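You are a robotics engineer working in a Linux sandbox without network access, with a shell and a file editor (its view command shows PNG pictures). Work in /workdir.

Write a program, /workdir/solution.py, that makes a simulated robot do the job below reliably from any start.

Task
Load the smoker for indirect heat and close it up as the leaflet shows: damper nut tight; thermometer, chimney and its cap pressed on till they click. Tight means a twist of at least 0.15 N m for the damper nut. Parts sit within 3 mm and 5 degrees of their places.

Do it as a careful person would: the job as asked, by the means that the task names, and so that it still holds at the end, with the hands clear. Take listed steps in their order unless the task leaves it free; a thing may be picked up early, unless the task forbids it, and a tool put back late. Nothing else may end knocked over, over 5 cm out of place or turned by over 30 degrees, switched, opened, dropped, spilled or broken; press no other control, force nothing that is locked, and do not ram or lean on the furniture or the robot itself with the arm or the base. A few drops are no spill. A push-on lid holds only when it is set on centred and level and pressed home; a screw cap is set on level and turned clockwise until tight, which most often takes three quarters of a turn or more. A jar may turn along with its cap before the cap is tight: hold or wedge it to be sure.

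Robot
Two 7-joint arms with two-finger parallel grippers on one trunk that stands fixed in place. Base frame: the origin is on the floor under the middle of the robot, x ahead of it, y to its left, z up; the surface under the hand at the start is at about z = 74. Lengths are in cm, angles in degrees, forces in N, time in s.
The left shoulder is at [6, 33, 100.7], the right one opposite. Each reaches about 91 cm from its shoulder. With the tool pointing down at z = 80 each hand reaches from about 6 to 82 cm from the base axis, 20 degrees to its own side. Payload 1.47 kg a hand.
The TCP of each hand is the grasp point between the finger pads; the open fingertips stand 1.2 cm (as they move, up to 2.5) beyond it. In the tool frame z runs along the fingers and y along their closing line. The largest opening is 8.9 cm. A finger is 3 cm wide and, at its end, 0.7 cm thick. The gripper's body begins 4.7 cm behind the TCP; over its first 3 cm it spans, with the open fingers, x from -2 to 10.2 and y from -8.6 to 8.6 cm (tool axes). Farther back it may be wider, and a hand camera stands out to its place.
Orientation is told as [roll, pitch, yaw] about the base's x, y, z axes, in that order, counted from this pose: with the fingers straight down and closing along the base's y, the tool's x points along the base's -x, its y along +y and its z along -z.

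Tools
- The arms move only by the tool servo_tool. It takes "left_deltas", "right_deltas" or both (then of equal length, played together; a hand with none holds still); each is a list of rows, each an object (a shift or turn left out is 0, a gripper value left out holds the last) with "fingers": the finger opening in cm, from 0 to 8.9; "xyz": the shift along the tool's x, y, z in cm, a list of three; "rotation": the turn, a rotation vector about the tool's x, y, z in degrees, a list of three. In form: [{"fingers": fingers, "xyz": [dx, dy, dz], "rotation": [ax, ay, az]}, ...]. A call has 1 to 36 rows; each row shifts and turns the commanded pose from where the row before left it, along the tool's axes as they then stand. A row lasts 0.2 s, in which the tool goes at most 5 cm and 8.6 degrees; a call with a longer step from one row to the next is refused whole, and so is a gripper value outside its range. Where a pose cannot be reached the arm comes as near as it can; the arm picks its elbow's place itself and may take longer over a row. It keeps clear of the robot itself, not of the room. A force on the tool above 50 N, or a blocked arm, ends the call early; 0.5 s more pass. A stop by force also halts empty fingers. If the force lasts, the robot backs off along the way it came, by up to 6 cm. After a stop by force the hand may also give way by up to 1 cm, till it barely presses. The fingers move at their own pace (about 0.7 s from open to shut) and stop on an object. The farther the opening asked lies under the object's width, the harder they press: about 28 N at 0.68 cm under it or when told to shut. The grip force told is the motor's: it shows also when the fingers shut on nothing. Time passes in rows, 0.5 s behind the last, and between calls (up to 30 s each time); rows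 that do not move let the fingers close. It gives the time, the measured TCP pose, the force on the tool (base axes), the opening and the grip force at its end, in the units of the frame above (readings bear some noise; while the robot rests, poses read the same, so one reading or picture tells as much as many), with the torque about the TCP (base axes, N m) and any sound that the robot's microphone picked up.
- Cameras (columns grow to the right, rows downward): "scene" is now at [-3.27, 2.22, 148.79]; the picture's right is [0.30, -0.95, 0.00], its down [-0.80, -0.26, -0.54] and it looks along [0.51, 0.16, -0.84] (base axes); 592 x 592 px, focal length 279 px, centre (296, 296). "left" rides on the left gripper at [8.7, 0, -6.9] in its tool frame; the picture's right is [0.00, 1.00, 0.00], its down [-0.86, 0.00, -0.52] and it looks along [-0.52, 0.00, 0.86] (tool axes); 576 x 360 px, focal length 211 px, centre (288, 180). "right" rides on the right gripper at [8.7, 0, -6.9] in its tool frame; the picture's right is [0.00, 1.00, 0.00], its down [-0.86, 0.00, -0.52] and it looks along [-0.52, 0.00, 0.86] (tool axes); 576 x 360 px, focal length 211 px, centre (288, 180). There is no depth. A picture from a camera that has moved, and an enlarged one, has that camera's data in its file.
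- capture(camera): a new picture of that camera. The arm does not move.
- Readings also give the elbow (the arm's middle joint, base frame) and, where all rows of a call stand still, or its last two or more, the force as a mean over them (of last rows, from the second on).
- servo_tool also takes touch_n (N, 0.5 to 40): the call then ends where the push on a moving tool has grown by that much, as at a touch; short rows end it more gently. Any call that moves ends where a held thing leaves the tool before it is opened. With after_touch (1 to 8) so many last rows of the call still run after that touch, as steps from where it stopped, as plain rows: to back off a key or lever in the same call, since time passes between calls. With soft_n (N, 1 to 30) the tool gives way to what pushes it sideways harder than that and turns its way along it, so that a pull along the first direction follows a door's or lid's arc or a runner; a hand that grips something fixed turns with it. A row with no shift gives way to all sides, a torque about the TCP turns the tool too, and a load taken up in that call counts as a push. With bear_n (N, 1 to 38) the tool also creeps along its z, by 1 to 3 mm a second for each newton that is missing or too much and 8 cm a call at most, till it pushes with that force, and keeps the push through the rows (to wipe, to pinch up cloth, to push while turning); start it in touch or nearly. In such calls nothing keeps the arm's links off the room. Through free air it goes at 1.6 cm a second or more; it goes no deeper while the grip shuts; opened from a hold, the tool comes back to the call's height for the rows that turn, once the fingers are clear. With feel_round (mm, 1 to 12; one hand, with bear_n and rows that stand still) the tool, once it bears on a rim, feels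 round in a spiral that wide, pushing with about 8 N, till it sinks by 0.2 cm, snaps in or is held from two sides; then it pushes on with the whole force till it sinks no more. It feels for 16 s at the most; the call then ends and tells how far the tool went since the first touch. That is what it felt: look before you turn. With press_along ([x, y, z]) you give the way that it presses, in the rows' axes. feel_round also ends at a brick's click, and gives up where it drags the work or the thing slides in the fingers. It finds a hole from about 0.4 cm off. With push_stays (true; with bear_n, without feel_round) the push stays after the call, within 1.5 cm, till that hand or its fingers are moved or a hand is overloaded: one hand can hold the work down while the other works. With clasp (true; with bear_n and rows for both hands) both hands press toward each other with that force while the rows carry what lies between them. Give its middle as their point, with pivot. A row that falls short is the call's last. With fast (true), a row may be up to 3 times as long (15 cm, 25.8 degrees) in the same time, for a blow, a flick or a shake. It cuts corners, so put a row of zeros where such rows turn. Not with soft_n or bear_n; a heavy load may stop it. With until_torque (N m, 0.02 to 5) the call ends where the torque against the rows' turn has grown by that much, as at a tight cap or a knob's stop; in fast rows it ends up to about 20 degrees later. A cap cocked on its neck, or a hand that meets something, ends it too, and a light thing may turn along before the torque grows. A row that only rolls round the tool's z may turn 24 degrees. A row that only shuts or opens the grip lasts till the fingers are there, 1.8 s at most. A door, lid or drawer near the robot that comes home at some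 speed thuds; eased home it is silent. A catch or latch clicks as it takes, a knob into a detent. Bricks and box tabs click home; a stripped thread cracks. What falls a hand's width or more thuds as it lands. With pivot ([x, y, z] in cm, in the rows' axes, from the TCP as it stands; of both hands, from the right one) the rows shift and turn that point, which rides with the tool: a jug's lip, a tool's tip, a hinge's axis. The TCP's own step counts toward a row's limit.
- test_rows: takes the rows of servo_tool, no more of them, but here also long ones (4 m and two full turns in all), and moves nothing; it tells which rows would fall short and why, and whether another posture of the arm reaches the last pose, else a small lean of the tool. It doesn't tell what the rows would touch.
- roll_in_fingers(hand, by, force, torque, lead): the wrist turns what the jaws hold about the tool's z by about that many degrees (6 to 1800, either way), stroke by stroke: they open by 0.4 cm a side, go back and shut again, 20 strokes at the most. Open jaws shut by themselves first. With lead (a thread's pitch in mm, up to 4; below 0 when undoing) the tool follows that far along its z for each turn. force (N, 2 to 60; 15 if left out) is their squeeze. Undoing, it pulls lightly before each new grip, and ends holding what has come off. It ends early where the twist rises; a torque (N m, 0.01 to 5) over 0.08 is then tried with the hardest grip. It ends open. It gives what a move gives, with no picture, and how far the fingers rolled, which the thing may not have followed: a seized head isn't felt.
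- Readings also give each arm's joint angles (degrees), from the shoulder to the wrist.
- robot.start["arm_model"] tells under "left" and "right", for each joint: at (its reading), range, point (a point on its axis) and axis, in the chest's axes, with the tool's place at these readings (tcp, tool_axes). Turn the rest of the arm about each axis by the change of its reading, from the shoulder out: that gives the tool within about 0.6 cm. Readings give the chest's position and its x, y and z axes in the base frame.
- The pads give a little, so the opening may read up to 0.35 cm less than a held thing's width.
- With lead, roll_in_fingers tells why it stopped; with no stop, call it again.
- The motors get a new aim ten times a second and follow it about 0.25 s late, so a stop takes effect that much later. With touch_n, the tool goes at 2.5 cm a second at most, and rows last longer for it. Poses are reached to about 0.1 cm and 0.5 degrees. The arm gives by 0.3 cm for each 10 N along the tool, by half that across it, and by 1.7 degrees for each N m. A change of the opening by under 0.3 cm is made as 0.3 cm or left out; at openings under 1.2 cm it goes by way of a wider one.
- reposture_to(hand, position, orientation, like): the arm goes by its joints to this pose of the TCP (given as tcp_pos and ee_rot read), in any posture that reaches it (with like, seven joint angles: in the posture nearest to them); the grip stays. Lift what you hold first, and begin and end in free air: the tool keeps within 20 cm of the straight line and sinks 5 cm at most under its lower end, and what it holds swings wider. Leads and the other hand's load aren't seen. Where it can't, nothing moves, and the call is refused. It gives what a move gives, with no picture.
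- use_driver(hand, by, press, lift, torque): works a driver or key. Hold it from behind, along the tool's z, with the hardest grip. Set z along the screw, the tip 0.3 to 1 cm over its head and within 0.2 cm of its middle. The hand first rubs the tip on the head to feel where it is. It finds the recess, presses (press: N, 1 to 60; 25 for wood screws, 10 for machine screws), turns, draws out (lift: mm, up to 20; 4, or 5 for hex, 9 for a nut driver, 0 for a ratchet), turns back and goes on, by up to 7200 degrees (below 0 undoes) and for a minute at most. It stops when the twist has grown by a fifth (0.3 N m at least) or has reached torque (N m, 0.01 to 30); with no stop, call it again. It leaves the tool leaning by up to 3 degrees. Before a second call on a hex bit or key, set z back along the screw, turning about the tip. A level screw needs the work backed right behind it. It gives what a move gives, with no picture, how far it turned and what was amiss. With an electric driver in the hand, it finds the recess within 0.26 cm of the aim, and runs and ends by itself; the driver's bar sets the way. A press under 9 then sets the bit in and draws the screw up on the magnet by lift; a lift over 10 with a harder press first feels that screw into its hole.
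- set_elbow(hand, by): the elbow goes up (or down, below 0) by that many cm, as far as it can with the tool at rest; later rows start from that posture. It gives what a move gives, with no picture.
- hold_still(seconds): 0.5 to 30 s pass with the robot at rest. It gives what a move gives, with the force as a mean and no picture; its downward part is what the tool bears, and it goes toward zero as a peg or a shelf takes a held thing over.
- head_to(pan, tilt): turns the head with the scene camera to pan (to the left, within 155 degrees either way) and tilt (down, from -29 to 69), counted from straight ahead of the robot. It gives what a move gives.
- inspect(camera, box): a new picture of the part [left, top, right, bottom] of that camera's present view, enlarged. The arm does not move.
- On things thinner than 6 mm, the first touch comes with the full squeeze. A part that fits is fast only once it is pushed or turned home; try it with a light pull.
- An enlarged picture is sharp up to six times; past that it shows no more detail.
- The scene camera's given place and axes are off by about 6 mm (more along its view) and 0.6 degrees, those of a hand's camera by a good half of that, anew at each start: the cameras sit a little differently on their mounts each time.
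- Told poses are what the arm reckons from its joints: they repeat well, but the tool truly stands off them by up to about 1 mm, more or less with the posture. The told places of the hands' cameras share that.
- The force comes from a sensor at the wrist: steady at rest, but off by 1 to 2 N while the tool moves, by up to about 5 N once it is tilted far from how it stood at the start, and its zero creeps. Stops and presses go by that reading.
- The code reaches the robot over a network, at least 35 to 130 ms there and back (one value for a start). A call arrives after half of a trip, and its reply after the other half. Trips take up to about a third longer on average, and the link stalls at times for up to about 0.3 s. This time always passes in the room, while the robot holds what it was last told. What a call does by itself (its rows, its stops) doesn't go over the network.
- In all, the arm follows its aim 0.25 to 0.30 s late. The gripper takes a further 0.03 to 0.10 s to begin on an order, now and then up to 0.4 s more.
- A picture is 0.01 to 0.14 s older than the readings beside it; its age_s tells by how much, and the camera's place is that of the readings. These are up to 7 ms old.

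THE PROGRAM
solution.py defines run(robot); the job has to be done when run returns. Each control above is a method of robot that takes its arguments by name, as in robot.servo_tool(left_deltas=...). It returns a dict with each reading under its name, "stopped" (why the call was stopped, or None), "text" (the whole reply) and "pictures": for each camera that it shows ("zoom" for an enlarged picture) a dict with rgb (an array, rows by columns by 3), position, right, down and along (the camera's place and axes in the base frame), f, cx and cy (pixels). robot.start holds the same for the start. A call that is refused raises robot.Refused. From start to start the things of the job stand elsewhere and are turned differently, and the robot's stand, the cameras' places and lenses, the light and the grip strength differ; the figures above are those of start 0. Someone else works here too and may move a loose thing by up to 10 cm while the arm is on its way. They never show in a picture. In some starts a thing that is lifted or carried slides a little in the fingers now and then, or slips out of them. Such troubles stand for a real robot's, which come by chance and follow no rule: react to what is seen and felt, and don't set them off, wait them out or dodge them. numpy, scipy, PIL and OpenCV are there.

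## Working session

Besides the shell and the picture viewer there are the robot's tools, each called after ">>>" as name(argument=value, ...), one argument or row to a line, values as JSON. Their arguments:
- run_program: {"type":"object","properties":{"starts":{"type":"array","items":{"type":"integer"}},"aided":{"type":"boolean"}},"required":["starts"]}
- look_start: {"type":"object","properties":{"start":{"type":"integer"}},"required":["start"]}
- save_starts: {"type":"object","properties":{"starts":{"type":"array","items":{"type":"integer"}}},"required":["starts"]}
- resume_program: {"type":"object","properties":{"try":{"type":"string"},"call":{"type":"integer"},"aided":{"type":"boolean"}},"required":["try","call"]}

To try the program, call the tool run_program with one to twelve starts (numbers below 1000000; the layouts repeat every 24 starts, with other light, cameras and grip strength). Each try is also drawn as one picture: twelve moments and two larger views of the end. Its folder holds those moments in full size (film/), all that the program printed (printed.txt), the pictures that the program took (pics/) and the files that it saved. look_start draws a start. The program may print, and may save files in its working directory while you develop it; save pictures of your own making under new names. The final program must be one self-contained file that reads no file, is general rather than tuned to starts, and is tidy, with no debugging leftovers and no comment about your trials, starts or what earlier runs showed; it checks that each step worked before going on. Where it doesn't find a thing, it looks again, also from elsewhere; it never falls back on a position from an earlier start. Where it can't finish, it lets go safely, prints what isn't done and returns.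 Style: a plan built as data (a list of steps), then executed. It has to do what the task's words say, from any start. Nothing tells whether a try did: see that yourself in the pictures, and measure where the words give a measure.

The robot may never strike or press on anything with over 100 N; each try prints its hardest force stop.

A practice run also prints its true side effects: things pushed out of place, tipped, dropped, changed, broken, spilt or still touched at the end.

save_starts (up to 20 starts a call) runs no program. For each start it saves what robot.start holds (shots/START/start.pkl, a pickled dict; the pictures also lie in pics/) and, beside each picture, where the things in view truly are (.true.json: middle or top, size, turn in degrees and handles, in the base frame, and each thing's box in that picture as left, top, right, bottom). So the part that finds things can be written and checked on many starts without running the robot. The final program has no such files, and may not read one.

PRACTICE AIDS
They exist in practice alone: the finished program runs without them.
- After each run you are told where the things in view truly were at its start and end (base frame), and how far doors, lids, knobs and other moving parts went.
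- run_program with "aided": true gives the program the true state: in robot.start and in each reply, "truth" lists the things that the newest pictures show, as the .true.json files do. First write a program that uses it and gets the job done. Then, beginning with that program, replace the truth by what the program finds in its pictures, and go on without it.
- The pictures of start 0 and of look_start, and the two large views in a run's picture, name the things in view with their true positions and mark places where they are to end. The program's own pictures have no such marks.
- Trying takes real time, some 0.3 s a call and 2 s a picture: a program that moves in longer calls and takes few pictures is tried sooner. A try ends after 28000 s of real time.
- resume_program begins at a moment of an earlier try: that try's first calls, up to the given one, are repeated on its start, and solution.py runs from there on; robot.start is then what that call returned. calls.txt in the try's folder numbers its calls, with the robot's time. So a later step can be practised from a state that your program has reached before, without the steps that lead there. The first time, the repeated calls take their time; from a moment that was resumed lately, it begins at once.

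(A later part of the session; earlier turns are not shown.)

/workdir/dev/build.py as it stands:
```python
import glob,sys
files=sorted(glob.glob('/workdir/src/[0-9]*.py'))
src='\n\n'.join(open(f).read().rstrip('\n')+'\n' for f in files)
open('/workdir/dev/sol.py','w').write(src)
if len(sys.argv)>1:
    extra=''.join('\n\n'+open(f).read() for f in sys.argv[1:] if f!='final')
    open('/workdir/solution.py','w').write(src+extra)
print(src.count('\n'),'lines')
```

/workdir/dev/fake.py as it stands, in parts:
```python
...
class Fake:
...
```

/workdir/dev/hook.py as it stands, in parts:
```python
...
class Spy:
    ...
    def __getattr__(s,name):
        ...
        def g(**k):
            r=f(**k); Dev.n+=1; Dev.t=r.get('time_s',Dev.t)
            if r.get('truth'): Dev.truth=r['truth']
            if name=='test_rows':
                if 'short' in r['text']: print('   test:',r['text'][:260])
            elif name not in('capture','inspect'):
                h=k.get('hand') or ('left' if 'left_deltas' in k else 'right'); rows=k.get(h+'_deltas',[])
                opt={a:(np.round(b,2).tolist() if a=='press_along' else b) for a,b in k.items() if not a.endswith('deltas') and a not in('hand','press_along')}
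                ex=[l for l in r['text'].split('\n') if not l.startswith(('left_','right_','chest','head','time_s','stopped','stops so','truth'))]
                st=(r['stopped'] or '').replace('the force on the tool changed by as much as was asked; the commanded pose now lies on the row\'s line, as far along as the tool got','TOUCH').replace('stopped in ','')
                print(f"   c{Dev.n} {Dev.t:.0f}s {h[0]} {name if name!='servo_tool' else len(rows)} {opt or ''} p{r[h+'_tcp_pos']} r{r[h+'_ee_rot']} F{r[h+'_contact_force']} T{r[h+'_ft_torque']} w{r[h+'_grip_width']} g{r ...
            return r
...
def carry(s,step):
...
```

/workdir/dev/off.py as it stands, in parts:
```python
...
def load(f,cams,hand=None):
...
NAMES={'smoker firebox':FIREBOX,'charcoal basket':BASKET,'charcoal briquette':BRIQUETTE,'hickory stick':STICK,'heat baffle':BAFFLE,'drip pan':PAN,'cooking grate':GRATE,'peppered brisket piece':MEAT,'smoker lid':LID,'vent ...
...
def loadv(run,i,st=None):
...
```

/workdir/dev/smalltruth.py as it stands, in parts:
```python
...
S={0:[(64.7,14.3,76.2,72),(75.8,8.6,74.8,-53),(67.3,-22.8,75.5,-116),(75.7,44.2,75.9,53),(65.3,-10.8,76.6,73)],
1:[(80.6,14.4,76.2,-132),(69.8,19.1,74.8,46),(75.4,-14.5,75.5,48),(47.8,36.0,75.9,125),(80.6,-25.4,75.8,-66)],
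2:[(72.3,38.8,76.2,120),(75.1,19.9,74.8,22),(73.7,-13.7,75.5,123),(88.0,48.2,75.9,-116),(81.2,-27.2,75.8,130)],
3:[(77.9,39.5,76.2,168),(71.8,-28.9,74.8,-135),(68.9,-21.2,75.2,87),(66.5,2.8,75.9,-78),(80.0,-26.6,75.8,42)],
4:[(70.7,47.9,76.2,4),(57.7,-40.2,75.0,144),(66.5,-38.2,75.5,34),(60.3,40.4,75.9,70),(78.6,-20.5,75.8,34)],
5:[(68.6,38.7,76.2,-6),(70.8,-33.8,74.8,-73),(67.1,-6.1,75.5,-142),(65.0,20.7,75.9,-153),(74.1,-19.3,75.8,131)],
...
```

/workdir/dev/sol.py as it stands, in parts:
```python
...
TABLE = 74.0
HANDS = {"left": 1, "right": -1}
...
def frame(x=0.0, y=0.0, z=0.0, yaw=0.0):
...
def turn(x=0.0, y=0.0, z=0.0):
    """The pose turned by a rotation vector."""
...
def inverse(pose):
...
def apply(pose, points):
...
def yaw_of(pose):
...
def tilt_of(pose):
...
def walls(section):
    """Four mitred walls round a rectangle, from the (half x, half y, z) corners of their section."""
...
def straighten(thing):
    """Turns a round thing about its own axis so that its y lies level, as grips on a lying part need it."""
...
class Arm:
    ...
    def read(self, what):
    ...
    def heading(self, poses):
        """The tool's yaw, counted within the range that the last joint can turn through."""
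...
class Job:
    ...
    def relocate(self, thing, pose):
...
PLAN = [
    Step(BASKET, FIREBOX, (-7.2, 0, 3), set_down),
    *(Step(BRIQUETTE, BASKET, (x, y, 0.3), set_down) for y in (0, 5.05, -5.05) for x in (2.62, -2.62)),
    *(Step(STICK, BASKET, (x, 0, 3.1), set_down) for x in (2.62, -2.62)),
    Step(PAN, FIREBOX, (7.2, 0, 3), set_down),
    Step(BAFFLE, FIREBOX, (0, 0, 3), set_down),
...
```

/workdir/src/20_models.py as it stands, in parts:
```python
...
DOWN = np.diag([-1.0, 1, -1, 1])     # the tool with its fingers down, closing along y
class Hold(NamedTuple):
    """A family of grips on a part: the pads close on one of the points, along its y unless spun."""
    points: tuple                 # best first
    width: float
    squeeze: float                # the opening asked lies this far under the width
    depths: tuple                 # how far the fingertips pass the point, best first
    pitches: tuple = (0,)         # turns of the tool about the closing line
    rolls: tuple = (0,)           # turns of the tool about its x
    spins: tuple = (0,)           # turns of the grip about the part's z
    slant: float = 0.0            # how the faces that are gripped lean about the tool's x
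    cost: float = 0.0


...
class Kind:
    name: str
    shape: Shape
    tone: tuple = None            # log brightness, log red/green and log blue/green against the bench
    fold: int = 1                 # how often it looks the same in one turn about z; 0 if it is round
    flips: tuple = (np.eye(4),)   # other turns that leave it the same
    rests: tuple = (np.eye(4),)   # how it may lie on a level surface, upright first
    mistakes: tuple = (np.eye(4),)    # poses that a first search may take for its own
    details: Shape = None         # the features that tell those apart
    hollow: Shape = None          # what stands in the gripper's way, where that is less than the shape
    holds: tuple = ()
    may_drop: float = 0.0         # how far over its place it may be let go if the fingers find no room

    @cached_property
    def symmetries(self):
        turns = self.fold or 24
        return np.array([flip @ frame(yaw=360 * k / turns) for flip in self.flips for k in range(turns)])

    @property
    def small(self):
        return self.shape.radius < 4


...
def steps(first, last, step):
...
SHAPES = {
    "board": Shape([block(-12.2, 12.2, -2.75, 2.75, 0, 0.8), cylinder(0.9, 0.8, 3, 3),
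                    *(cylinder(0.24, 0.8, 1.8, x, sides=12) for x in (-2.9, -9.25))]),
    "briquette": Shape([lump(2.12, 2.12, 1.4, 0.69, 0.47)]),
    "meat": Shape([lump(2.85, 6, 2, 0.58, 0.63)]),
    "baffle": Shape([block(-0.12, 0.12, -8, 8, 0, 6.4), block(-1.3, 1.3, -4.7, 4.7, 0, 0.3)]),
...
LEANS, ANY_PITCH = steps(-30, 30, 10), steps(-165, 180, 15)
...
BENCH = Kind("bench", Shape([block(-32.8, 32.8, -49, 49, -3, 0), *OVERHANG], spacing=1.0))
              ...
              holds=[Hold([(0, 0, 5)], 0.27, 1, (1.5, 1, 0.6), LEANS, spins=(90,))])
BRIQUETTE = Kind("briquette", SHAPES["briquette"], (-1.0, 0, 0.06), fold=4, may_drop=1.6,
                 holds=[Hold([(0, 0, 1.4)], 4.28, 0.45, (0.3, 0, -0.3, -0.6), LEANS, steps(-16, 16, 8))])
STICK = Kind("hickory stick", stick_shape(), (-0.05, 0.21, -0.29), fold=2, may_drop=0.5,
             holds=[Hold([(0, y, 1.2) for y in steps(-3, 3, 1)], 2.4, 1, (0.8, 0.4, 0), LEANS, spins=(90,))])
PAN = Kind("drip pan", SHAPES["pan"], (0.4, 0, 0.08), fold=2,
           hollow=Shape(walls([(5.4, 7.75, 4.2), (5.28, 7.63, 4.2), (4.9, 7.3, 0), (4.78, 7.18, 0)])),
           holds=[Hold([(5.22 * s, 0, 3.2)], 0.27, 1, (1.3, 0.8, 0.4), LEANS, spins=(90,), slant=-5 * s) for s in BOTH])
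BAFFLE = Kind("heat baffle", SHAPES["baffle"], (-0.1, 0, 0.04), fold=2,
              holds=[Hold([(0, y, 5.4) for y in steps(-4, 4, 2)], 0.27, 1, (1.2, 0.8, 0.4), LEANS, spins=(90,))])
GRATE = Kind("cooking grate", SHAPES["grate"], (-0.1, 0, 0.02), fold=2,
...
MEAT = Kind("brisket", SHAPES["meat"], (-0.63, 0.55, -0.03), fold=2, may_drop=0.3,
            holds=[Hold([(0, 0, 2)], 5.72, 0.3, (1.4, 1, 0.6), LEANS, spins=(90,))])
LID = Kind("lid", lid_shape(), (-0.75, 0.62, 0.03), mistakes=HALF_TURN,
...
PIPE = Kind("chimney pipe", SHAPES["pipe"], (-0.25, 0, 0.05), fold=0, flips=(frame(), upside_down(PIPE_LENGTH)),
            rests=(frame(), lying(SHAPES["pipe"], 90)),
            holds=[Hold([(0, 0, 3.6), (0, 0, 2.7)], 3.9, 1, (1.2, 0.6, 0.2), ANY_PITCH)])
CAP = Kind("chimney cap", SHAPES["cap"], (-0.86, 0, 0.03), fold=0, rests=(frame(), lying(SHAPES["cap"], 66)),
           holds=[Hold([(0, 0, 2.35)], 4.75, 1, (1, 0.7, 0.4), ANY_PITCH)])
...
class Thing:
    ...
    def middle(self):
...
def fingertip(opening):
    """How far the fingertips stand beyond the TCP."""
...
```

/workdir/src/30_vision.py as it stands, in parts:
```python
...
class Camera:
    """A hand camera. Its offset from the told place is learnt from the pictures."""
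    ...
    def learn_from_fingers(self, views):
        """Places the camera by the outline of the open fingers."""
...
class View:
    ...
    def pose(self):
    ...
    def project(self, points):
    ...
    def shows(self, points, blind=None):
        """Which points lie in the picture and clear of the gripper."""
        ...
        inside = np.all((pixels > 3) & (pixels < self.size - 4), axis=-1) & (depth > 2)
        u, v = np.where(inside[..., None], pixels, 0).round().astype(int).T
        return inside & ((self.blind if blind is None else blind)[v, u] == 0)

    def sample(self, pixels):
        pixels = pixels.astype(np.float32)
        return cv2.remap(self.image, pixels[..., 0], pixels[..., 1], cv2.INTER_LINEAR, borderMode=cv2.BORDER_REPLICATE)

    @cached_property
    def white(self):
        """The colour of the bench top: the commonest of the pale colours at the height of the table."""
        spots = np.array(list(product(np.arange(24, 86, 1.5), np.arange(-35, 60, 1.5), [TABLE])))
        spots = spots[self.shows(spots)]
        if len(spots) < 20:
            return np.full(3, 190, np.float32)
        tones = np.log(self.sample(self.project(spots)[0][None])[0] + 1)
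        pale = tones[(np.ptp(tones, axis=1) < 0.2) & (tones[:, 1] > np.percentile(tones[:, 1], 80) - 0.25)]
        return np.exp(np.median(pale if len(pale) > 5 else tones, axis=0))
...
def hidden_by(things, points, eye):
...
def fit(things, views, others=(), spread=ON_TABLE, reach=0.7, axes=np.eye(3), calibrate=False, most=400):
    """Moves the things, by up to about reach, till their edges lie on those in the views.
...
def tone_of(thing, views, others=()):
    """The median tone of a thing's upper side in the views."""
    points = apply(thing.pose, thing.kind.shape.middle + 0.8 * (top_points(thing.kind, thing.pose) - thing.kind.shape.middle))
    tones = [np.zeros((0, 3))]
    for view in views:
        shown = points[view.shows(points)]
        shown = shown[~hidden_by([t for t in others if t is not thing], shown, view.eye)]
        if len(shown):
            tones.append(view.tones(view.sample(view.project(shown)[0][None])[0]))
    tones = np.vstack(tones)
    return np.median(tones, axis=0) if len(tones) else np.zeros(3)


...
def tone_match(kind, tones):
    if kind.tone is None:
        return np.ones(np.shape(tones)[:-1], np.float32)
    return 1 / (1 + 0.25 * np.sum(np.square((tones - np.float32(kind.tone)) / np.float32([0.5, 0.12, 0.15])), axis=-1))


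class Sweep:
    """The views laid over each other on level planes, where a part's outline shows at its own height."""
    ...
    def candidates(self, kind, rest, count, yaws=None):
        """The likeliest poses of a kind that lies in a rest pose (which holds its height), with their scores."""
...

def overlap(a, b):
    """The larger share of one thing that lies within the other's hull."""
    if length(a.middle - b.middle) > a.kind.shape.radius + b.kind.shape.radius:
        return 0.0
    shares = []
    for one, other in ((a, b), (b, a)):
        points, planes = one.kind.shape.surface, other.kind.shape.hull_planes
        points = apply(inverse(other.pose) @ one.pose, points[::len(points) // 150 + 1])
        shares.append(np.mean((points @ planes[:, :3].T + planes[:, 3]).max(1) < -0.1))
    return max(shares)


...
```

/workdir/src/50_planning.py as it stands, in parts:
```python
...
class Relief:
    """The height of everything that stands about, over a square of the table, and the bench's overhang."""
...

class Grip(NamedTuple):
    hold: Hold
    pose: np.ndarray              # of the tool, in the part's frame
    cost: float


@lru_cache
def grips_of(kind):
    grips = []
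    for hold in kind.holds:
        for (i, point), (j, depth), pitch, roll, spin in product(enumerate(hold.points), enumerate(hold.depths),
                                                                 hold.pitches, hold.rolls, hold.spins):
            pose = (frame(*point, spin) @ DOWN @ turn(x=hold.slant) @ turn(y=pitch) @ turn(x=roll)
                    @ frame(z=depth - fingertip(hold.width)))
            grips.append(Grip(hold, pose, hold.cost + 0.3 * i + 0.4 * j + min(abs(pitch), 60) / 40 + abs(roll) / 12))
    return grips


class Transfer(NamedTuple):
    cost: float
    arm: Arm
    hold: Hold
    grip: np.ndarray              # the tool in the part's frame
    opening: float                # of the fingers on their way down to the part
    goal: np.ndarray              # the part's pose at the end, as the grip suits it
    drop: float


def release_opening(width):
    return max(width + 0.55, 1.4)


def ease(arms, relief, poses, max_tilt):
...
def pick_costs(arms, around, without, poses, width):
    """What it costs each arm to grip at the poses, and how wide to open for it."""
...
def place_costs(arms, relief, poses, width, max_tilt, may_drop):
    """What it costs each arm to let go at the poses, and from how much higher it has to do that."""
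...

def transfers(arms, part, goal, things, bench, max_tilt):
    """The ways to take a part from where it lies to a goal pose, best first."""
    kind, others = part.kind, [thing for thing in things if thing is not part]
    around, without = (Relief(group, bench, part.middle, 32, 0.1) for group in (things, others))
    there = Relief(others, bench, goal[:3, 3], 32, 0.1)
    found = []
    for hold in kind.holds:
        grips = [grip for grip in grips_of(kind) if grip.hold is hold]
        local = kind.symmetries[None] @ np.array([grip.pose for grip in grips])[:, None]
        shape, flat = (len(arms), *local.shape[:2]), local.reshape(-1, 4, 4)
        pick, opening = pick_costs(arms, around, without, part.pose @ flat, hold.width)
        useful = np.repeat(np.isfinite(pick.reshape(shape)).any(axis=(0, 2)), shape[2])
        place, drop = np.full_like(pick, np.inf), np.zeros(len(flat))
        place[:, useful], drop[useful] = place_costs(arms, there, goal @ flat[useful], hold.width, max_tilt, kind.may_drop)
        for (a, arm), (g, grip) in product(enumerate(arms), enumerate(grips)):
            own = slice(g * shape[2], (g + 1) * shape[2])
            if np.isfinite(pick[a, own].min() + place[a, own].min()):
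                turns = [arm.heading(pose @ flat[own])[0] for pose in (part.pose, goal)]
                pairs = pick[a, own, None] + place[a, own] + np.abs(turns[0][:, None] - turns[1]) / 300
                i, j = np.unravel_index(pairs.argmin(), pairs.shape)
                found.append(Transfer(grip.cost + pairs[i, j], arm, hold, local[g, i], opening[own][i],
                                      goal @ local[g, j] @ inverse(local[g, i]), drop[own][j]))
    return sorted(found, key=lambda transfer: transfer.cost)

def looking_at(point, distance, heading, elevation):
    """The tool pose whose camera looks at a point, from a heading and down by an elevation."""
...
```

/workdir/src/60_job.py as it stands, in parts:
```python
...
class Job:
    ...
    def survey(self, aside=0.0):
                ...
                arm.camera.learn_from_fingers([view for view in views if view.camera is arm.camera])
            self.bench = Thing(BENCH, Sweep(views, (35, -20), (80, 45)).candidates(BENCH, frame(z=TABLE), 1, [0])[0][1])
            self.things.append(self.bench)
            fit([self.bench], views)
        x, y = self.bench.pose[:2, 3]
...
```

```bash
cd /workdir; python - <<'E'
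import re
p='src/30_vision.py'; s=open(p).read()
s=s.replace('''    @cached_property
    def grain(self):''','''    def tones_at(self, points):
        points = points[self.shows(points)]
        return self.tones(self.sample(self.project(points)[0][None])[0]) if len(points) else np.zeros((0, 3))

    @cached_property
    def grain(self):''')
old=s[s.index("    tones = [np.zeros((0, 3))]\n"):s.index("    return np.median(tones, axis=0) if len(tones)")]
s=s.replace(old,'''    others = [other for other in others if other is not thing]
    tones = np.vstack([view.tones_at(points[~hidden_by(others, points, view.eye)]) for view in views])
''')
s=s.replace('''def overlap(a, b):''','''def find_bench(views):
    """Of the rectangles whose edges the views show, the one that is palest within against without."""
    def paleness(pose, beyond):
        x, y = 32.8 + beyond, 49 + beyond
        line = np.linspace([(-x, -y, 0), (-x, -y, 0), (-x, y, 0)], [(-x, y, 0), (0, -y, 0), (0, y, 0)], 40)
        return tone_match(BENCH, np.vstack([view.tones_at(apply(pose, line.reshape(-1, 3))) for view in views])).mean()

    guesses = Sweep(views, (15, -60), (100, 80)).candidates(BENCH, frame(z=TABLE), 20, [0])
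    bench = Thing(BENCH, max(guesses, key=lambda guess: guess[0] * (paleness(guess[1], -1.2) - paleness(guess[1], 1.2)))[1])
    fit([bench], views)
    return bench


def overlap(a, b):''')
s=s.replace('''    if kind.tone is None:
        return np.ones(np.shape(tones)[:-1], np.float32)
''','')
open(p,'w').write(s)
p='src/20_models.py'; s=open(p).read()
s=s.replace("tone: tuple = None            # log","tone: tuple = (0, 0, 0)       # log")
open(p,'w').write(s)
p='src/60_job.py'; s=open(p).read()
s=s.replace('''Thing(BENCH, Sweep(views, (35, -20), (80, 45)).candidates(BENCH, frame(z=TABLE), 1, [0])[0][1])
            self.things.append(self.bench)
            fit([self.bench], views)''','''find_bench(views)
            self.things.append(self.bench)''')
open(p,'w').write(s)
E
python dev/build.py; cat > /tmp/b1.py <<'E'
import sys; sys.path.insert(0,'/workdir/dev')
from off import *
def find(views):
    t0=time.time(); b=find_bench(views)
    print(f'{b.pose[:2,3]} {yaw_of(b.pose):.1f} s{b.support:.2f}',round(time.time()-t0,1)); return b.pose
st=pickle.load(open('/workdir/runs/016_start24/state0.pkl','rb'))
find([loadv('/workdir/runs/016_start24',i,st) for i in range(1,9)]); B={}
for s in range(12):
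    cams={h:Camera() for h in HANDS}
    views=[load(f'/workdir/runs/015_start{s}/{n}{z}.pkl',cams) for n in('l0','l1','r0','r1') for z in ('','z')]
    for h in cams: cams[h].learn_from_fingers([v for v in views if v.hand==h])
    B[s]=find(views)
pickle.dump(B,open('/workdir/dev/benches.pkl','wb'))
E
python /tmp/b1.py; cat dev/t3.py
```

```text
1665 lines
[56.4  12.01] 0.0 s0.67 0.5
[56.34 11.98] -0.1 s0.44 0.4
[61.33 16.97] -0.0 s0.56 0.4
[61.31 17.11] 0.1 s0.57 0.4
[56.5   2.34] 0.0 s0.43 0.4
[50.74  7.32] 0.0 s0.39 0.4
[56.49 12.12] -0.1 s0.45 0.4
[51.41 17.19] -0.0 s0.50 0.5
[56.23 12.04] 0.0 s0.47 0.5
[56.21 16.92] -0.0 s0.42 0.5
[61.27 12.01] -0.0 s0.50 0.5
[56.14 12.06] 0.1 s0.47 0.4
[56.34  2.74] -0.0 s0.47 0.4
from off import *
for s in map(int,sys.argv[1:]):
    cams={h:Camera() for h in HANDS}
    V=[load(f'/workdir/runs/015_start{s}/{h}{i}.pkl',cams) for h in'lr' for i in range(4)]
    Z=[load(f'/workdir/runs/015_start{s}/{h}{i}z.pkl',cams) for h in'lr' for i in range(4)]
    t0=time.time(); lo,hi=(14,-52),(98,76)
    for c in cams.values(): c.learn_from_fingers([v for v in V if v.camera is c])
    bench=Thing(BENCH,Sweep(V,lo,hi).candidates(BENCH,frame(z=TABLE),1,[0])[0][1]); fit([bench],V)
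    known=[bench]; fl=[(bench,TABLE)]; tr=truth(s); out=[]
    for i,ks in enumerate(([FIREBOX,LID],[BASKET,PAN,GRATE,BOARD,MEAT,STICK,STICK],[BAFFLE],[BRIQUETTE]*6+[CUP,DAMPER,NUT,THERMOMETER,PIPE,CAP])):
        if i==3: fl+=[(t,TABLE+.8) for t in known if t.kind is BOARD]
        f=[]; left=list(ks); opts=[]
        for least in (.55,.43,.33):
            if left:
                g=search(left,V+Z,known,lo,hi,fl,least); known+=g; f+=g; opts+=search.options
                for t in g: left.remove(t.kind)
        search.options=opts
        if i==1: fit([t for t in known if t.kind in(LID,BASKET,PAN,STICK,FIREBOX)],V+Z,known,calibrate=True)
        for k in dict.fromkeys(ks):
            for kk,p,y in tr:
                if kk is k:
                    m=[t for t in f if t.kind is k and np.linalg.norm(t.middle[:2]-p[:2])<1.6]
                    wrong=max([a for a,t in search.options if t.kind is k and all(np.linalg.norm(t.middle[:2]-q[:2])>1.5 for k2,q,_ in tr if k2 is k)],default=0)
                    if not m: out.append(f'MISS {k.name} {p} {[(t.middle,round(t.merit,2)) for t in f if t.kind is k and ks.count(k)==1]}')
                    elif m[0].merit<.45 or wrong>m[0].merit-.06 and k is not BRIQUETTE or angle_between(m[0].pose[:3,2],np.array([0,0,1.]))>3 and k is not PIPE: out.append(f'{k.name} m{m[0].merit:.2f} w{wrong:.2f} tilt{angle_between(m[0].pose[:3,2],np.array([0,0,1.])):.0f} dz{m[0].middle[2]-p[2]:.1f}')
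    print(s,round(time.time()-t0),'bench',bench.pose[:2,3],round(yaw_of(bench.pose),2),[ (t.kind.name[:5],round(float(t.merit),2),round(yaw_of(t.pose))) for t in known if t.kind in(BOARD,FIREBOX,LID)],'; '.join(out),flush=True)
    pickle.dump(([(t.kind.name,t.pose) for t in known],{h:c.offset for h,c in cams.items()}),open(f'/tmp/known{s}.pkl','wb'))
```

```bash
cd /workdir; sed -i "s/'stopped','stops so','truth'))\]/'stopped','stops so','truth')) and 'joints allow' not in l]/" dev/hook.py; cat > dev/lg.sh <<'E'
# usage: lg.sh RUN FROM TO [width]  (steps by index), hides tiny align moves
d=$(ls -d /workdir/runs/$1* | tail -1)
awk -v a="$2" -v b="$3" 'BEGIN{on=(a<0)} /^== step/{on=($3>=a && $3<=b)} on' $d/log.txt | sed 's/\["[a-z]* joints allow[^"]*"\]*//; s/ J\[.*\] e[0-9]*//; s/row \([0-9]*\) ([a-z]* hand): /row\1 /' | grep -v '^   c[0-9]* [0-9]*s [lr] 2  p.*g0\.[0-9] *$' | cut -c1-${4:-170}
E
sh dev/lg.sh 016 12 14 | grep -v ' [lr] 2  p' | head -70; ls /tmp/known*
```

```text
== step 12 cooking grate call 664 t 897.9 real 736
   c666 908s l 30  p[25.98,51.92,109.87] r[0.0,0.4,100.2] F[0.8,0.7,-0.9] T[-0.1,0.12,0.02] w8.88 g0.0  
  choose 0.2s cooking grate [ 49.33 -21.66  75.9 ] yaw 91 tilt 0 sup 0.67 right cost 0.22 open 2.3 drop 0.00 tilts 0/0 tip[0.   0.   2.17]
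   c670 913s r 22  p[49.39,-21.69,85.6] r[0.1,0.0,-179.1] F[0.0,0.8,0.7] T[-0.1,0.01,0.01] w2.28 g0.1  
  fit v108 cooking grate sup 0.70 at[ 49.37 -21.55  75.9 ] yaw 90.7 tilt 0.0 d[ 0.04  0.11 -0.  ] r[ 0.   0.  -0.3] | truth d[0.07 0.15 0.  ] yaw -89.0 tilt 0
   c674 918s r 12 {'touch_n': 4} p[49.32,-21.56,81.2] r[0.1,0.0,-179.5] F[-0.2,0.7,0.8] T[-0.1,-0.03,0.01] w2.28 g0.0  
  fit v109 cooking grate sup 0.70 at[ 49.39 -21.53  75.9 ] yaw 90.7 tilt 0.0 d[ 0.02  0.02 -0.  ] r[ 0.   0.  -0.1] | truth d[0.09 0.17 0.  ] yaw -89.0 tilt 0
   c678 923s r 7 {'touch_n': 4} p[49.44,-21.53,78.71] r[0.1,-0.1,-179.1] F[-0.3,0.6,0.6] T[-0.08,-0.05,0.02] w2.28 g0.0  
   c682 927s r 3  p[49.29,-21.59,79.61] r[-0.6,0.2,-179.6] F[-0.3,0.5,-2.4] T[-0.07,-0.05,0.01] w0.56 g27.2  
   c683 929s r 3  p[49.37,-21.58,82.64] r[-0.6,0.3,-179.6] F[-0.2,0.6,0.5] T[-0.1,-0.04,0.01] w0.0 g22.7 row3 the held thing left the tool; the commanded pose is now the 
cooking grate: the cooking grate left the fingers
   c685 931s r 4  p[49.32,-21.6,84.61] r[-0.6,0.3,-179.6] F[-0.4,0.7,0.4] T[-0.11,-0.05,0.02] w1.4 g0.1  
   c686 933s r 4  p[49.35,-21.59,90.6] r[-0.6,0.3,-179.6] F[-0.3,0.9,0.6] T[-0.12,-0.04,0.02] w1.4 g0.1  
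   c688 937s r 16  p[56.3,-21.48,117.89] r[0.1,16.1,-179.9] F[-0.7,0.6,0.4] T[-0.08,-0.07,-0.02] w8.88 g0.1  
   c691 941s r 15  p[53.66,-45.85,110.11] r[-0.1,-10.8,99.9] F[-0.6,1.1,0.5] T[-0.18,-0.09,0.01] w8.88 g0.0  
   c694 945s r 13  p[30.54,-37.37,110.19] r[0.1,-10.8,40.0] F[-0.6,0.9,0.5] T[-0.13,-0.07,-0.02] w8.88 g0.0  
  fit v110,111,112 firebox sup 0.60 at[50.5  10.71 81.4 ] yaw -89.9 tilt 0.0 d[-0.02  0.05 -0.  ] r[-0.   0.   0.1] | truth d[-0.    0.11  0.05] yaw -90.0 tilt 0
  fit v112,110,111 brisket sup 0.72 at[29.06 -7.86 76.  ] yaw 11.7 tilt 0.0 d[ 0.04 -0.18 -0.  ] r[ 0.  -0.   0.8] | truth d[ 0.06 -0.16 -0.  ] yaw 11.0 tilt 0
  fit v112,110,111 drip pan sup 0.67 at[ 33.09 -25.27  76.1 ] yaw -1.2 tilt 0.0 d[ 0.05  0.   -0.  ] r[-0.  -0.  -0.1] | truth d[ 0.19 -0.17 -0.  ] yaw -1.0 tilt 0
  fit v112,110,111 hickory stick sup 0.67 at[36.82  8.49 75.2 ] yaw 3.8 tilt 0.0 d[-0.   -0.19 -0.  ] r[-0.  -0.  -0.5] | truth d[ 0.02 -0.21 -0.  ] yaw 4.0 tilt 0
  fit v112,111,110 hickory stick sup 0.78 at[24.   10.97 75.11] yaw -0.1 tilt 0.2 d[-0.01 -0.32  0.  ] r[ 0.  -0.   0.1] | truth d[-0.1  -0.23 -0.09] yaw 0.0 tilt 0
  fit v112,111,110 briquette sup 0.74 at[32.9  46.48 75.63] yaw -2.1 tilt 0.2 d[-0.3  -0.89 -0.  ] r[0.  0.  0.6] | truth d[-0.2  -0.82  0.23] yaw -92.0 tilt 0
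  fit v112,111,110 briquette sup 0.83 at[29.15 33.64 75.4 ] yaw 20.1 tilt 0.0 d[ 0.08 -0.23 -0.  ] r[ 0.  -0.   5.6] | truth d[-0.05 -0.16 -0.  ] yaw 15.0 tilt 0
  fit v110,111,112 vent damper sup 0.61 at[75.85 -7.54 74.4 ] yaw 25.5 tilt 0.0 d[-0.06 -0.01 -0.  ] r[-0.   0.   0.3] | truth d[ 0.05 -0.04 -0.  ] yaw -65.0 tilt 0
  fit v110,111,112 thermometer sup 0.57 at[ 67.38 -22.93  75.55] yaw 1.4 tilt 0.0 d[-0.   -0.26  0.  ] r[-0.  0.  1.]
  fit v112,111,110 chimney pipe sup 0.47 at[75.88 44.26 75.95] yaw 144.6 tilt 90.0 d[ 0.28  0.34 -0.  ] r[-0.  -0.  -0.3]
  fit v110,112,111 grease cup sup 0.59 at[64.71 14.16 76.19] yaw 67.2 tilt 0.9 d[ 0.   -0.01 -0.  ] r[-0. -0.  3.]
  fit v110,111,112 chimney cap sup 0.42 at[ 65.35 -10.69  75.8 ] yaw -2.7 tilt 0.0 d[-0.08  0.32  0.  ] r[0.  0.  0.2]
  fit v110,112,111 damper nut sup 0.59 at[75.66  8.44 74.8 ] yaw 1.7 tilt 0.0 d[-0.22 -0.08 -0.  ] r[0.  0.  2.2]
  search 2 least 0.55 3.3s: cooking grate [ 49.5  -21.74  75.9 ] yaw 90 tilt 0 sup 0.62; fittings board [ 63.65 -22.42  75.5 ] yaw -94 tilt 0 sup 0.69
  choose 0.1s cooking grate [ 49.5  -21.74  75.9 ] yaw 90 tilt 0 sup 0.62 right cost 0.22 open 2.3 drop 0.00 tilts 0/0 tip[0.   0.   2.17]
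   c699 955s r 22  p[49.55,-21.75,85.71] r[0.0,-0.1,179.8] F[-0.4,0.7,0.7] T[-0.09,-0.05,0.01] w2.24 g0.0  
  fit v113 cooking grate sup 0.70 at[ 49.4  -21.59  75.9 ] yaw 89.8 tilt 0.0 d[-0.1   0.15 -0.  ] r[0.  0.  0.1] | truth d[0.   0.11 0.  ] yaw -90.0 tilt 0
   c703 960s r 12 {'touch_n': 4} p[49.43,-21.65,81.13] r[-0.1,0.1,-180.0] F[-0.4,0.5,0.8] T[-0.06,-0.05,0.02] w2.24 g0.1  
  fit v114 cooking grate sup 0.70 at[ 49.43 -21.6   75.9 ] yaw 89.8 tilt 0.0 d[ 0.02 -0.   -0.  ] r[-0.   0.  -0.1] | truth d[ 0.03  0.1  -0.  ] yaw -90.0 tilt 0
   c707 965s r 7 {'touch_n': 4} p[49.42,-21.55,78.71] r[0.3,-0.1,179.8] F[-0.6,0.4,0.5] T[-0.06,-0.08,0.03] w2.24 g0.0  
   c711 969s r 3  p[49.44,-21.65,79.69] r[0.1,0.4,179.8] F[-0.6,0.5,-2.4] T[-0.07,-0.08,0.02] w0.56 g27.2  
   c712 970s r 3  p[49.49,-21.65,82.72] r[0.1,0.4,179.8] F[-0.2,0.6,-2.3] T[-0.09,-0.02,0.02] w0.56 g27.5  
  fit v115 cooking grate sup 0.77 at[ 49.43 -21.62  79.98] yaw 89.8 tilt 0.0 d[-0.01  0.01  0.07] r[ 0.1 -0.   0. ] | truth d[0.03 0.08 0.08] yaw -90.0 tilt 0
   c715 975s r 20  p[50.53,12.98,93.51] r[0.1,0.4,179.9] F[-0.4,0.8,-2.4] T[-0.12,-0.05,0.01] w0.56 g27.5  
  fit v116 cooking grate sup 0.78 at[50.52 12.97 90.78] yaw 89.9 tilt 0.0 d[ 0.02 -0.01  0.06] r[0.1 0.2 0. ] | truth d[0.02 0.07 0.08] yaw -90.0 tilt 0
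  fit v116 firebox sup 0.70 at[50.48 10.73 81.4 ] yaw -90.0 tilt 0.0 d[-0.02  0.02 -0.  ] r[ 0. -0. -0.] | truth d[-0.02  0.13  0.05] yaw -90.0 tilt 0
   c719 980s r 7 {'touch_n': 4} p[50.49,13.05,90.31] r[0.5,0.9,179.8] F[-0.1,0.5,-2.6] T[-0.05,-0.01,0.01] w0.56 g27.2  
   c720 981s r 5 {'touch_n': 3} p[50.47,13.11,89.1] r[0.4,0.5,-179.9] F[-0.2,0.2,-2.1] T[-0.02,-0.03,0.01] w0.56 g27.3  
   c721 984s r 13 {'touch_n': 2.5} p[50.49,13.09,88.54] r[0.3,0.5,-179.9] F[-0.1,1.0,-1.6] T[-0.12,-0.03,0.02] w0.56 g27.4 row10 TOUCH 
   c723 987s r 4  p[50.48,13.05,90.55] r[0.4,0.5,-179.9] F[-0.8,0.5,0.6] T[-0.06,-0.11,0.02] w1.4 g0.0  
   c724 988s r 4  p[50.5,13.08,96.56] r[0.2,0.6,-179.9] F[-0.3,0.9,0.9] T[-0.12,-0.03,0.03] w1.4 g0.1  
  fit v117 cooking grate sup 0.64 at[50.35 13.01 85.7 ] yaw 89.7 tilt 0.0 d[-0.13 -0.05  0.  ] r[-0.   0.  -0.4] | truth d[-0.05  0.01 -0.  ] yaw -90.0 tilt 0
cooking grate: 1.4 mm and 0.4 degrees off its place
== step 13 brisket call 725 t 988.1 real 806
  choose 0.2s brisket [29.06 -7.86 76.  ] yaw 12 tilt 0 sup 0.72 right cost 0.34 open 7.5 drop 0.00 tilts 0/0 tip[0.  0.  0.6]
   c729 994s r 18  p[29.04,-7.87,83.7] r[0.1,0.2,-78.1] F[-0.3,0.8,0.7] T[-0.12,-0.04,0.02] w7.48 g0.1  
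  fit v118 brisket sup 0.54 at[29.01 -7.57 76.  ] yaw 10.8 tilt 0.0 d[-0.05  0.28 -0.  ] r[ 0. -0. -1.] | truth d[ 0.01  0.13 -0.  ] yaw 11.0 tilt 0
   c733 999s r 12 {'touch_n': 4} p[29.04,-7.59,79.23] r[0.0,0.1,-79.4] F[-0.6,0.4,0.8] T[-0.06,-0.08,0.02] w7.48 g0.0  
  fit v119 brisket sup 0.54 at[28.94 -7.47 76.  ] yaw 10.4 tilt 0.0 d[-0.06  0.1  -0.  ] r[ 0.  -0.  -0.4] | truth d[-0.06  0.23 -0.  ] yaw 11.0 tilt 0
   c737 1003s r 7 {'touch_n': 4} p[28.98,-7.49,76.79] r[0.0,0.0,-79.9] F[-0.2,0.4,1.0] T[-0.06,-0.01,0.02] w7.48 g0.1  
   c741 1008s r 3  p[28.92,-7.53,77.8] r[0.0,-0.2,-79.8] F[-0.7,0.7,-1.7] T[-0.11,-0.1,0.02] w5.56 g3.5  
   c742 1009s r 3  p[28.87,-7.55,80.77] r[0.1,-0.2,-79.7] F[-0.8,0.6,-1.4] T[-0.08,-0.1,0.01] w5.56 g3.7  
  fit v120 brisket sup 0.59 at[28.91 -7.53 79.79] yaw 10.8 tilt 2.7 d[ 0.03 -0.06 -0.19] r[-2.6  0.2  0.5] | truth d[ 0.01  0.17 -0.21] yaw 10.0 tilt 0
   c745 1014s r 19  p[50.48,5.91,92.24] r[0.7,2.3,179.6] F[-0.3,0.2,-1.5] T[-0.04,-0.04,0.02] w5.56 g3.3  
  fit v121 brisket sup 0.53 at[50.45  5.89 91.39] yaw -90.5 tilt 1.8 d[-0.02  0.    0.14] r[-0.3 -2.  -0.7] | truth d[ 0.15 -0.01 -0.01] yaw -90.0 tilt 3
  fit v121 firebox sup 0.69 at[50.47 10.71 81.4 ] yaw -89.9 tilt 0.0 d[-0.   -0.02 -0.  ] r[-0.  -0.   0.1] | truth d[-0.03  0.11  0.05] yaw -90.0 tilt 0
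   c749 1018s r 7 {'touch_n': 4} p[50.46,5.84,89.1] r[0.2,0.4,-179.9] F[-0.3,0.4,-1.6] T[-0.05,-0.05,0.02] w5.56 g3.7  
  fit v122 brisket sup 0.58 at[50.4   5.82 88.28] yaw -89.9 tilt 0.7 d[-0.03 -0.01  0.01] r[ 0.4 -0.4  0.1] | truth d[ 0.1   0.02 -0.02] yaw -90.0 tilt 1
  fit v122 firebox sup 0.69 at[50.47 10.71 81.4 ] yaw -89.9 tilt 0.0 d[-0.01  0.01  0.  ] r[0. 0. 0.] | truth d[-0.03  0.11  0.05] yaw -90.0 tilt 0
   c753 1022s r 5 {'touch_n': 3} p[50.52,5.87,87.61] r[0.7,-0.2,-179.9] F[-0.7,0.5,-1.7] T[-0.06,-0.09,0.03] w5.56 g3.6  
   c754 1025s r 11 {'touch_n': 2.5} p[50.52,5.92,87.11] r[0.8,-0.1,-179.9] F[-0.2,0.7,-1.9] T[-0.1,-0.02,0.01] w5.56 g3.3 row11 TOUCH 
   c756 1028s r 4  p[50.5,5.84,89.12] r[0.8,-0.1,-179.9] F[-0.6,0.1,0.5] T[-0.02,-0.08,0.01] w6.12 g0.0  
   c757 1029s r 4  p[50.55,5.86,95.11] r[0.7,0.0,-179.9] F[-0.5,0.4,0.6] T[-0.07,-0.08,0.02] w6.12 g0.0  
  fit v123 brisket sup 0.65 at[50.44  5.95 86.27] yaw -90.5 tilt 0.0 d[-0.04  0.11  0.  ] r[-0.   0.  -0.6] | truth d[ 0.04  0.05 -0.03] yaw -90.0 tilt 0
/tmp/known0.pkl
/tmp/known1.pkl
/tmp/known10.pkl
/tmp/known11.pkl
/tmp/known2.pkl
/tmp/known3.pkl
/tmp/known4.pkl
/tmp/known5.pkl
/tmp/known6.pkl
/tmp/known7.pkl
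/tmp/known8.pkl
/tmp/known9.pkl
```

```bash
cd /workdir; python - <<'E'
p='src/20_models.py'; s=open(p).read()
s=s.replace('''    slant: float = 0.0            # how the faces that are gripped lean about the tool's x
    cost: float = 0.0
''','''    slant: float = 0.0            # how the faces that are gripped lean about the tool's x
    squares: bool = True          # whether the pads undo a roll by turning the part to face them
''')
s=s.replace('''BRIQUETTE = Kind("briquette", SHAPES["briquette"], (-1.0, 0, 0.06), fold=4, may_drop=1.6,
                 holds=[Hold([(0, 0, 1.4)], 4.28, 0.45, (0.3, 0, -0.3, -0.6), LEANS, steps(-16, 16, 8))])''','''BRIQUETTE = Kind("briquette", SHAPES["briquette"], (-1.0, 0, 0.06), fold=4, may_drop=2,
                 holds=[Hold([(0, 0, 1.4)], 4.28, 0.45, (0.4, 0.1, -0.2), LEANS, steps(-18, 18, 6), squares=False)])''')
s=s.replace('''fold=2, may_drop=0.5,
             holds=[Hold([(0, y, 1.2) for y in steps(-3, 3, 1)], 2.4, 1, (0.8, 0.4, 0), LEANS, spins=(90,))])''','''fold=2, may_drop=1.2,
             holds=[Hold([(0, y, 1.2) for y in steps(-3, 3, 1.5)], 2.4, 1, (0.7, 0.3, -0.1), LEANS, steps(-24, 24, 8), (90,))])''')
s=s.replace('''walls([(5.4, 7.75, 4.2), (5.28, 7.63, 4.2), (4.9, 7.3, 0), (4.78, 7.18, 0)])''','''walls([(5.3 - t, 7.65 - t, z) for t in (0, 0.2) for z in (0, 4.2)])''')
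s=s.replace('''0.27, 1, (1.2, 0.8, 0.4), LEANS, spins=(90,))])''','''0.27, 1, (1.5, 1, 0.5), LEANS, steps(-12, 12, 6), (90,))])''')
s=s.replace('''holds=[Hold([(0, 0, 2)], 5.72, 0.3, (1.4, 1, 0.6), LEANS, spins=(90,))])''','''holds=[Hold([(0, y, 2) for y in steps(-1, 1, 1)], 5.72, 0.3, (1.4, 1, 0.6), LEANS, steps(-18, 18, 6), (90,),
                        squares=False)])''')
open(p,'w').write(s)
p='src/50_planning.py'; s=open(p).read()
a=s.index('class Grip('); b=s.index('def release_opening')
s=s[:a]+'''@lru_cache
def grips_of(kind, index):
    """The tool poses of one of a kind's holds, in the part's frame, as it closes and as it carries; and their costs."""
    hold, grips = kind.holds[index], []
    for (i, point), (j, depth), pitch, roll, spin in product(enumerate(hold.points), enumerate(hold.depths),
                                                             hold.pitches, hold.rolls, hold.spins):
        square, inward = frame(*point, spin) @ DOWN @ turn(x=hold.slant, y=0) @ turn(y=pitch), frame(z=depth - fingertip(hold.width))
        closing = square @ turn(x=roll) @ inward
        grips.append((closing, square @ inward if hold.squares else closing,
                      0.3 * i + 0.4 * j + min(abs(pitch), 60) / 40 + abs(roll) / (5 if hold.squares else 12)))
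    return [np.array(column) for column in zip(*grips)]


class Transfer(NamedTuple):
    cost: float
    arm: Arm
    part: Thing
    hold: Hold
    grip: np.ndarray              # the tool in the part's frame as it closes
    carry: np.ndarray             # and as it carries the part
    opening: float                # of the fingers on their way down to the part
    goal: np.ndarray              # the part's pose at the end, as the grip suits it
    drop: float


'''+s[b:]
s=s.replace("turn(x=hold.slant, y=0)","turn(x=hold.slant)")
a=s.index('def transfers('); b=s.index('def looking_at')
s=s[:a]+'''def transfers(arms, part, goals, things, bench, max_tilt):
    """The ways to take a part from where it lies to one of the goal poses, which lie at one spot."""
    kind, others = part.kind, [thing for thing in things if thing is not part]
    around, without = (Relief(group, bench, part.middle, 32, 0.1) for group in (things, others))
    there = Relief(others, bench, goals[0][:3, 3], 32, 0.1)
    found = []
    for index, hold in enumerate(kind.holds):
        closing, carrying, costs = grips_of(kind, index)
        closing, carrying = (kind.symmetries[None] @ poses[:, None] for poses in (closing, carrying))
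        pick, opening = pick_costs(arms, around, without, part.pose @ closing.reshape(-1, 4, 4), hold.width)
        pick, opening = pick.reshape(len(arms), len(costs), -1), opening.reshape(len(costs), -1)
        useful = np.flatnonzero(np.isfinite(pick).any(axis=(0, 2)))
        for goal in goals if len(useful) else ():
            place, drop = place_costs(arms, there, goal @ carrying[useful].reshape(-1, 4, 4), hold.width, max_tilt, kind.may_drop)
            place, drop = place.reshape(len(arms), len(useful), -1), drop.reshape(len(useful), -1)
            for (a, arm), (u, g) in product(enumerate(arms), enumerate(useful)):
                if np.isfinite(pick[a, g].min() + place[a, u].min()):
                    turns = arm.heading(part.pose @ closing[g])[0][:, None] - arm.heading(goal @ carrying[g])[0]
                    pairs = pick[a, g, :, None] + place[a, u] + np.abs(turns) / 300
                    i, j = np.unravel_index(pairs.argmin(), pairs.shape)
                    found.append(Transfer(costs[g] + pairs[i, j], arm, part, hold, closing[g, i], carrying[g, i], opening[g, i],
                                          goal @ carrying[g, j] @ inverse(carrying[g, i]), drop[u, j]))
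    return found


'''+s[b:]
open(p,'w').write(s)
E
cat > dev/p2.py <<'E'
"""feasibility of all steps on the 12 known layouts (planner only)"""
from fake import *
import smalltruth
B=pickle.load(open('/workdir/dev/benches.pkl','rb')); K={k.name:k for k in list(NAMES.values())+[BENCH]}
def world(s):
    kn,_=pickle.load(open(f'/workdir/dev/known/known{s}.pkl','rb'))
    T=[Thing(K[n],p) for n,p in kn if K[n] is not PIPE]; x,y,z,yaw=smalltruth.S[s][3]
    T.append(Thing(PIPE,frame(x,y,74,yaw+90)@PIPE.rests[1]))
    if not any(t.kind is CAP for t in T):
        x,y,z,yaw=smalltruth.S[s][4]; T.append(Thing(CAP,frame(x,y,74,yaw)@CAP.rests[1]))
    for t in T: straighten(t)
    return T
if __name__=='__main__':
  for s in map(int,sys.argv[1:]):
    job=Job(Fake(),PLAN); job.things=world(s); job.bench=job.things[0]; out=[]; used=[]; t0=time.time()
    for step in PLAN:
        base=next(t for t in job.things if t.kind is step.onto); goal=base.pose@frame(*step.place)
        parts=[t for t in job.things if t.kind is step.part and t not in used]
        if not parts: out.append(f'{step.part.name[:6]} MISSING'); continue
        tr=sorted((x for p in parts for x in transfers(job.arms,p,[goal],job.things,job.bench,step.max_tilt)),key=lambda x:x.cost)
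        if tr:
            x=tr[0]; part=x.part
            if x.cost>1.5: out.append(f'{step.part.name.split()[-1][:5]} {x.arm.name[0]} c{x.cost:.1f}'+(f' d{x.drop:.1f}' if x.drop else '')+f' t{tilt_of(part.pose@x.grip@DOWN):.0f}/{tilt_of(x.goal@x.carry@DOWN):.0f}')
        else: part=parts[0]; out.append(f'{step.part.name} NONE {part.middle.round(0)} tilt {tilt_of(part.pose):.0f}')
        job.relocate(part,goal); part.base=base; used.append(part)
    print(s,round(time.time()-t0),'; '.join(out),flush=True)
E
mkdir -p dev/known; cp /tmp/known*.pkl dev/known/; python dev/build.py; cd dev; export OMP_NUM_THREADS=1; (python p2.py 0 1 2 3 4 5 > /tmp/a.txt 2>&1 & python p2.py 6 7 8 9 10 11 > /tmp/b.txt 2>&1; wait); cat /tmp/a.txt /tmp/b.txt
```

```text
1663 lines
0 5 briqu l c3.1 d0.4 t0/0; briqu l c8.8 d1.5 t18/18; briqu r c5.0 d0.7 t10/10; briqu r c12.4 d2.0 t27/27; stick l c5.0 t20/20; hickory stick NONE [37.  9. 75.] tilt 0; vent damper NONE [76. -8. 74.] tilt 0; damper nut NONE [76.  9. 75.] tilt 0; pipe l c4.4 t45/45
1 4 briqu l c1.9 d0.4 t0/0; briqu l c8.6 d1.5 t18/18; briqu l c1.9 d0.4 t0/0; briqu l c9.6 d1.5 t18/18; stick l c5.0 t20/20; stick l c12.2 d0.9 t24/0; cup l c6.5 t30/30; vent damper NONE [71.  3. 74.] tilt 0; damper nut NONE [70. 19. 75.] tilt 0; pipe l c4.1 t45/45; cap r c2.2 t15/15
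2 4 briqu l c1.9 d0.4 t0/0; briqu l c8.8 d1.5 t18/18; briqu l c4.9 d1.0 t12/12; briqu l c9.1 d1.5 t18/18; stick l c4.8 t20/20; hickory stick NONE [43.  9. 75.] tilt 0; vent damper NONE [76.  8. 74.] tilt 0; damper nut NONE [75. 20. 75.] tilt 0; pipe l c5.5 t60/30; cap r c2.3 t30/30
3 4 briqu l c2.6 d0.4 t0/0; briqu l c9.6 d1.6 t21/21; briqu r c3.9 d0.7 t10/10; briqu r c9.8 d1.6 t21/21; stick r c4.9 t20/20; stick r c10.5 d1.0 t19/10; cup l c3.5 t15/15; thermometer NONE [ 69. -21.  75.] tilt 49; chimney pipe NONE [66.  3. 76.] tilt 90; cap r c2.3 t30/30
4 4 briqu l c1.9 d0.4 t0/0; briqu l c8.9 d1.6 t18/18; briqu r c2.5 d0.4 t0/0; briqu l c8.9 d1.6 t18/18; stick l c4.3 t20/20; stick l c9.9 d1.0 t19/10; grease cup NONE [71. 48. 76.] tilt 0; chimney pipe NONE [60. 40. 76.] tilt 90; cap r c6.4 t30/30
5 4 briqu l c2.8 d0.4 t0/0; briqu l c8.8 d1.5 t18/18; briqu r c4.9 d0.7 t10/10; briquette NONE [66.  3. 75.] tilt 0; stick r c4.7 t20/20; stick l c9.9 d0.9 t16/0; vent damper NONE [73. 16. 74.] tilt 0; damper nut NONE [ 71. -34.  75.] tilt 0; chimney pipe NONE [65. 21. 76.] tilt 90
6 4 briqu l c3.8 d0.7 t10/10; briqu r c4.4 d0.7 t10/10; briqu l c9.1 d1.5 t18/18; briqu l c7.1 d1.2 t16/16; briqu l c12.2 d1.5 t18/18; stick l c4.6 t20/20; hickory stick NONE [32. 25. 75.] tilt 0; vent damper NONE [68. 13. 74.] tilt 0; damper nut NONE [72. -9. 75.] tilt 0; chimney pipe NONE [59.  9. 76.] tilt 90
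7 4 briqu l c2.1 d0.4 t0/0; briqu l c8.5 d1.5 t18/18; briqu r c2.4 d0.4 t0/0; briqu l c8.6 d1.5 t18/18; stick l c4.4 t20/20; stick l c9.4 d0.9 t16/0; grease cup NONE [68. 30. 76.] tilt 0; vent damper NONE [ 83. -17.  74.] tilt 0; damper nut NONE [ 61. -25.  75.] tilt 50; chimney pipe NONE [76. 37. 76.] tilt 90; cap l c4.0 t30/30
8 4 briqu l c2.1 d0.1 t0/0; briqu l c3.4 d0.7 t10/10; briqu l c8.8 d1.5 t18/18; briqu r c6.6 d1.8 t10/10; briquette NONE [64. 25. 75.] tilt 0; stick l c5.0 t20/20; stick l c8.0 d0.9 t8/0; vent damper NONE [75. 11. 74.] tilt 0; damper nut NONE [80. -7. 75.] tilt 0; pipe l c5.4 t45/45
9 4 briqu l c1.8 d0.4 t0/0; briqu l c9.2 d1.5 t18/18; briqu r c7.6 d1.6 t10/10; briquette NONE [42. 29. 75.] tilt 0; stick l c4.9 t20/20; stick l c11.9 d0.9 t24/0; cup l c9.4 t30/30; vent damper NONE [80. -5. 74.] tilt 0; damper nut NONE [72. 10. 75.] tilt 0; therm l c3.8 t49/0; pipe l c5.1 t45/45
10 4 briqu l c1.5 d0.1 t0/0; briqu l c3.0 d0.4 t0/0; briqu l c8.8 d1.5 t18/18; briqu r c4.6 d0.7 t10/10; briqu r c9.8 d1.5 t18/18; stick r c5.1 t20/20; stick l c8.1 d0.9 t8/0; cup l c5.4 t30/30; damper nut NONE [69. -2. 75.] tilt 0; chimney pipe NONE [73. 27. 76.] tilt 90; cap r c2.3 t15/15
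11 4 briqu r c2.0 d0.4 t0/0; briqu l c8.7 d1.5 t18/18; briqu r c3.9 d0.7 t10/10; briquette NONE [37. 11. 75.] tilt 0; stick l c6.2 d0.7 t10/10; stick l c7.7 d0.9 t0/0; grease cup NONE [74. 17. 76.] tilt 0; dampe r c2.5 t0/0; damper nut NONE [75.  3. 75.] tilt 0; chimney pipe NONE [85. 32. 76.] tilt 90; cap r c2.5 t36/30
```

```bash
cd /workdir; for i in 0 1 2 3 4 5 6 7 8 9 10 11; do stat -c '%y' runs/015_start$i/start.pkl runs/015_start$i/r3z.pkl | cut -c12-19 | tr '\n' ' '; echo; done; head -5 runs/016_start24/calls.txt | cut -c1-200
```

```text
13:48:45 13:49:25 
13:49:14 13:49:48 
13:49:14 13:49:50 
13:49:12 13:49:47 
13:49:08 13:49:43 
13:48:14 13:48:56 
13:48:46 13:49:23 
13:48:42 13:49:18 
13:48:14 13:48:53 
13:48:16 13:48:57 
13:48:13 13:48:53 
13:48:46 13:49:25 
1 3.8 s servo_tool
2 3.9 s capture
3 4.1 s inspect
4 7.5 s servo_tool
5 7.7 s capture
```

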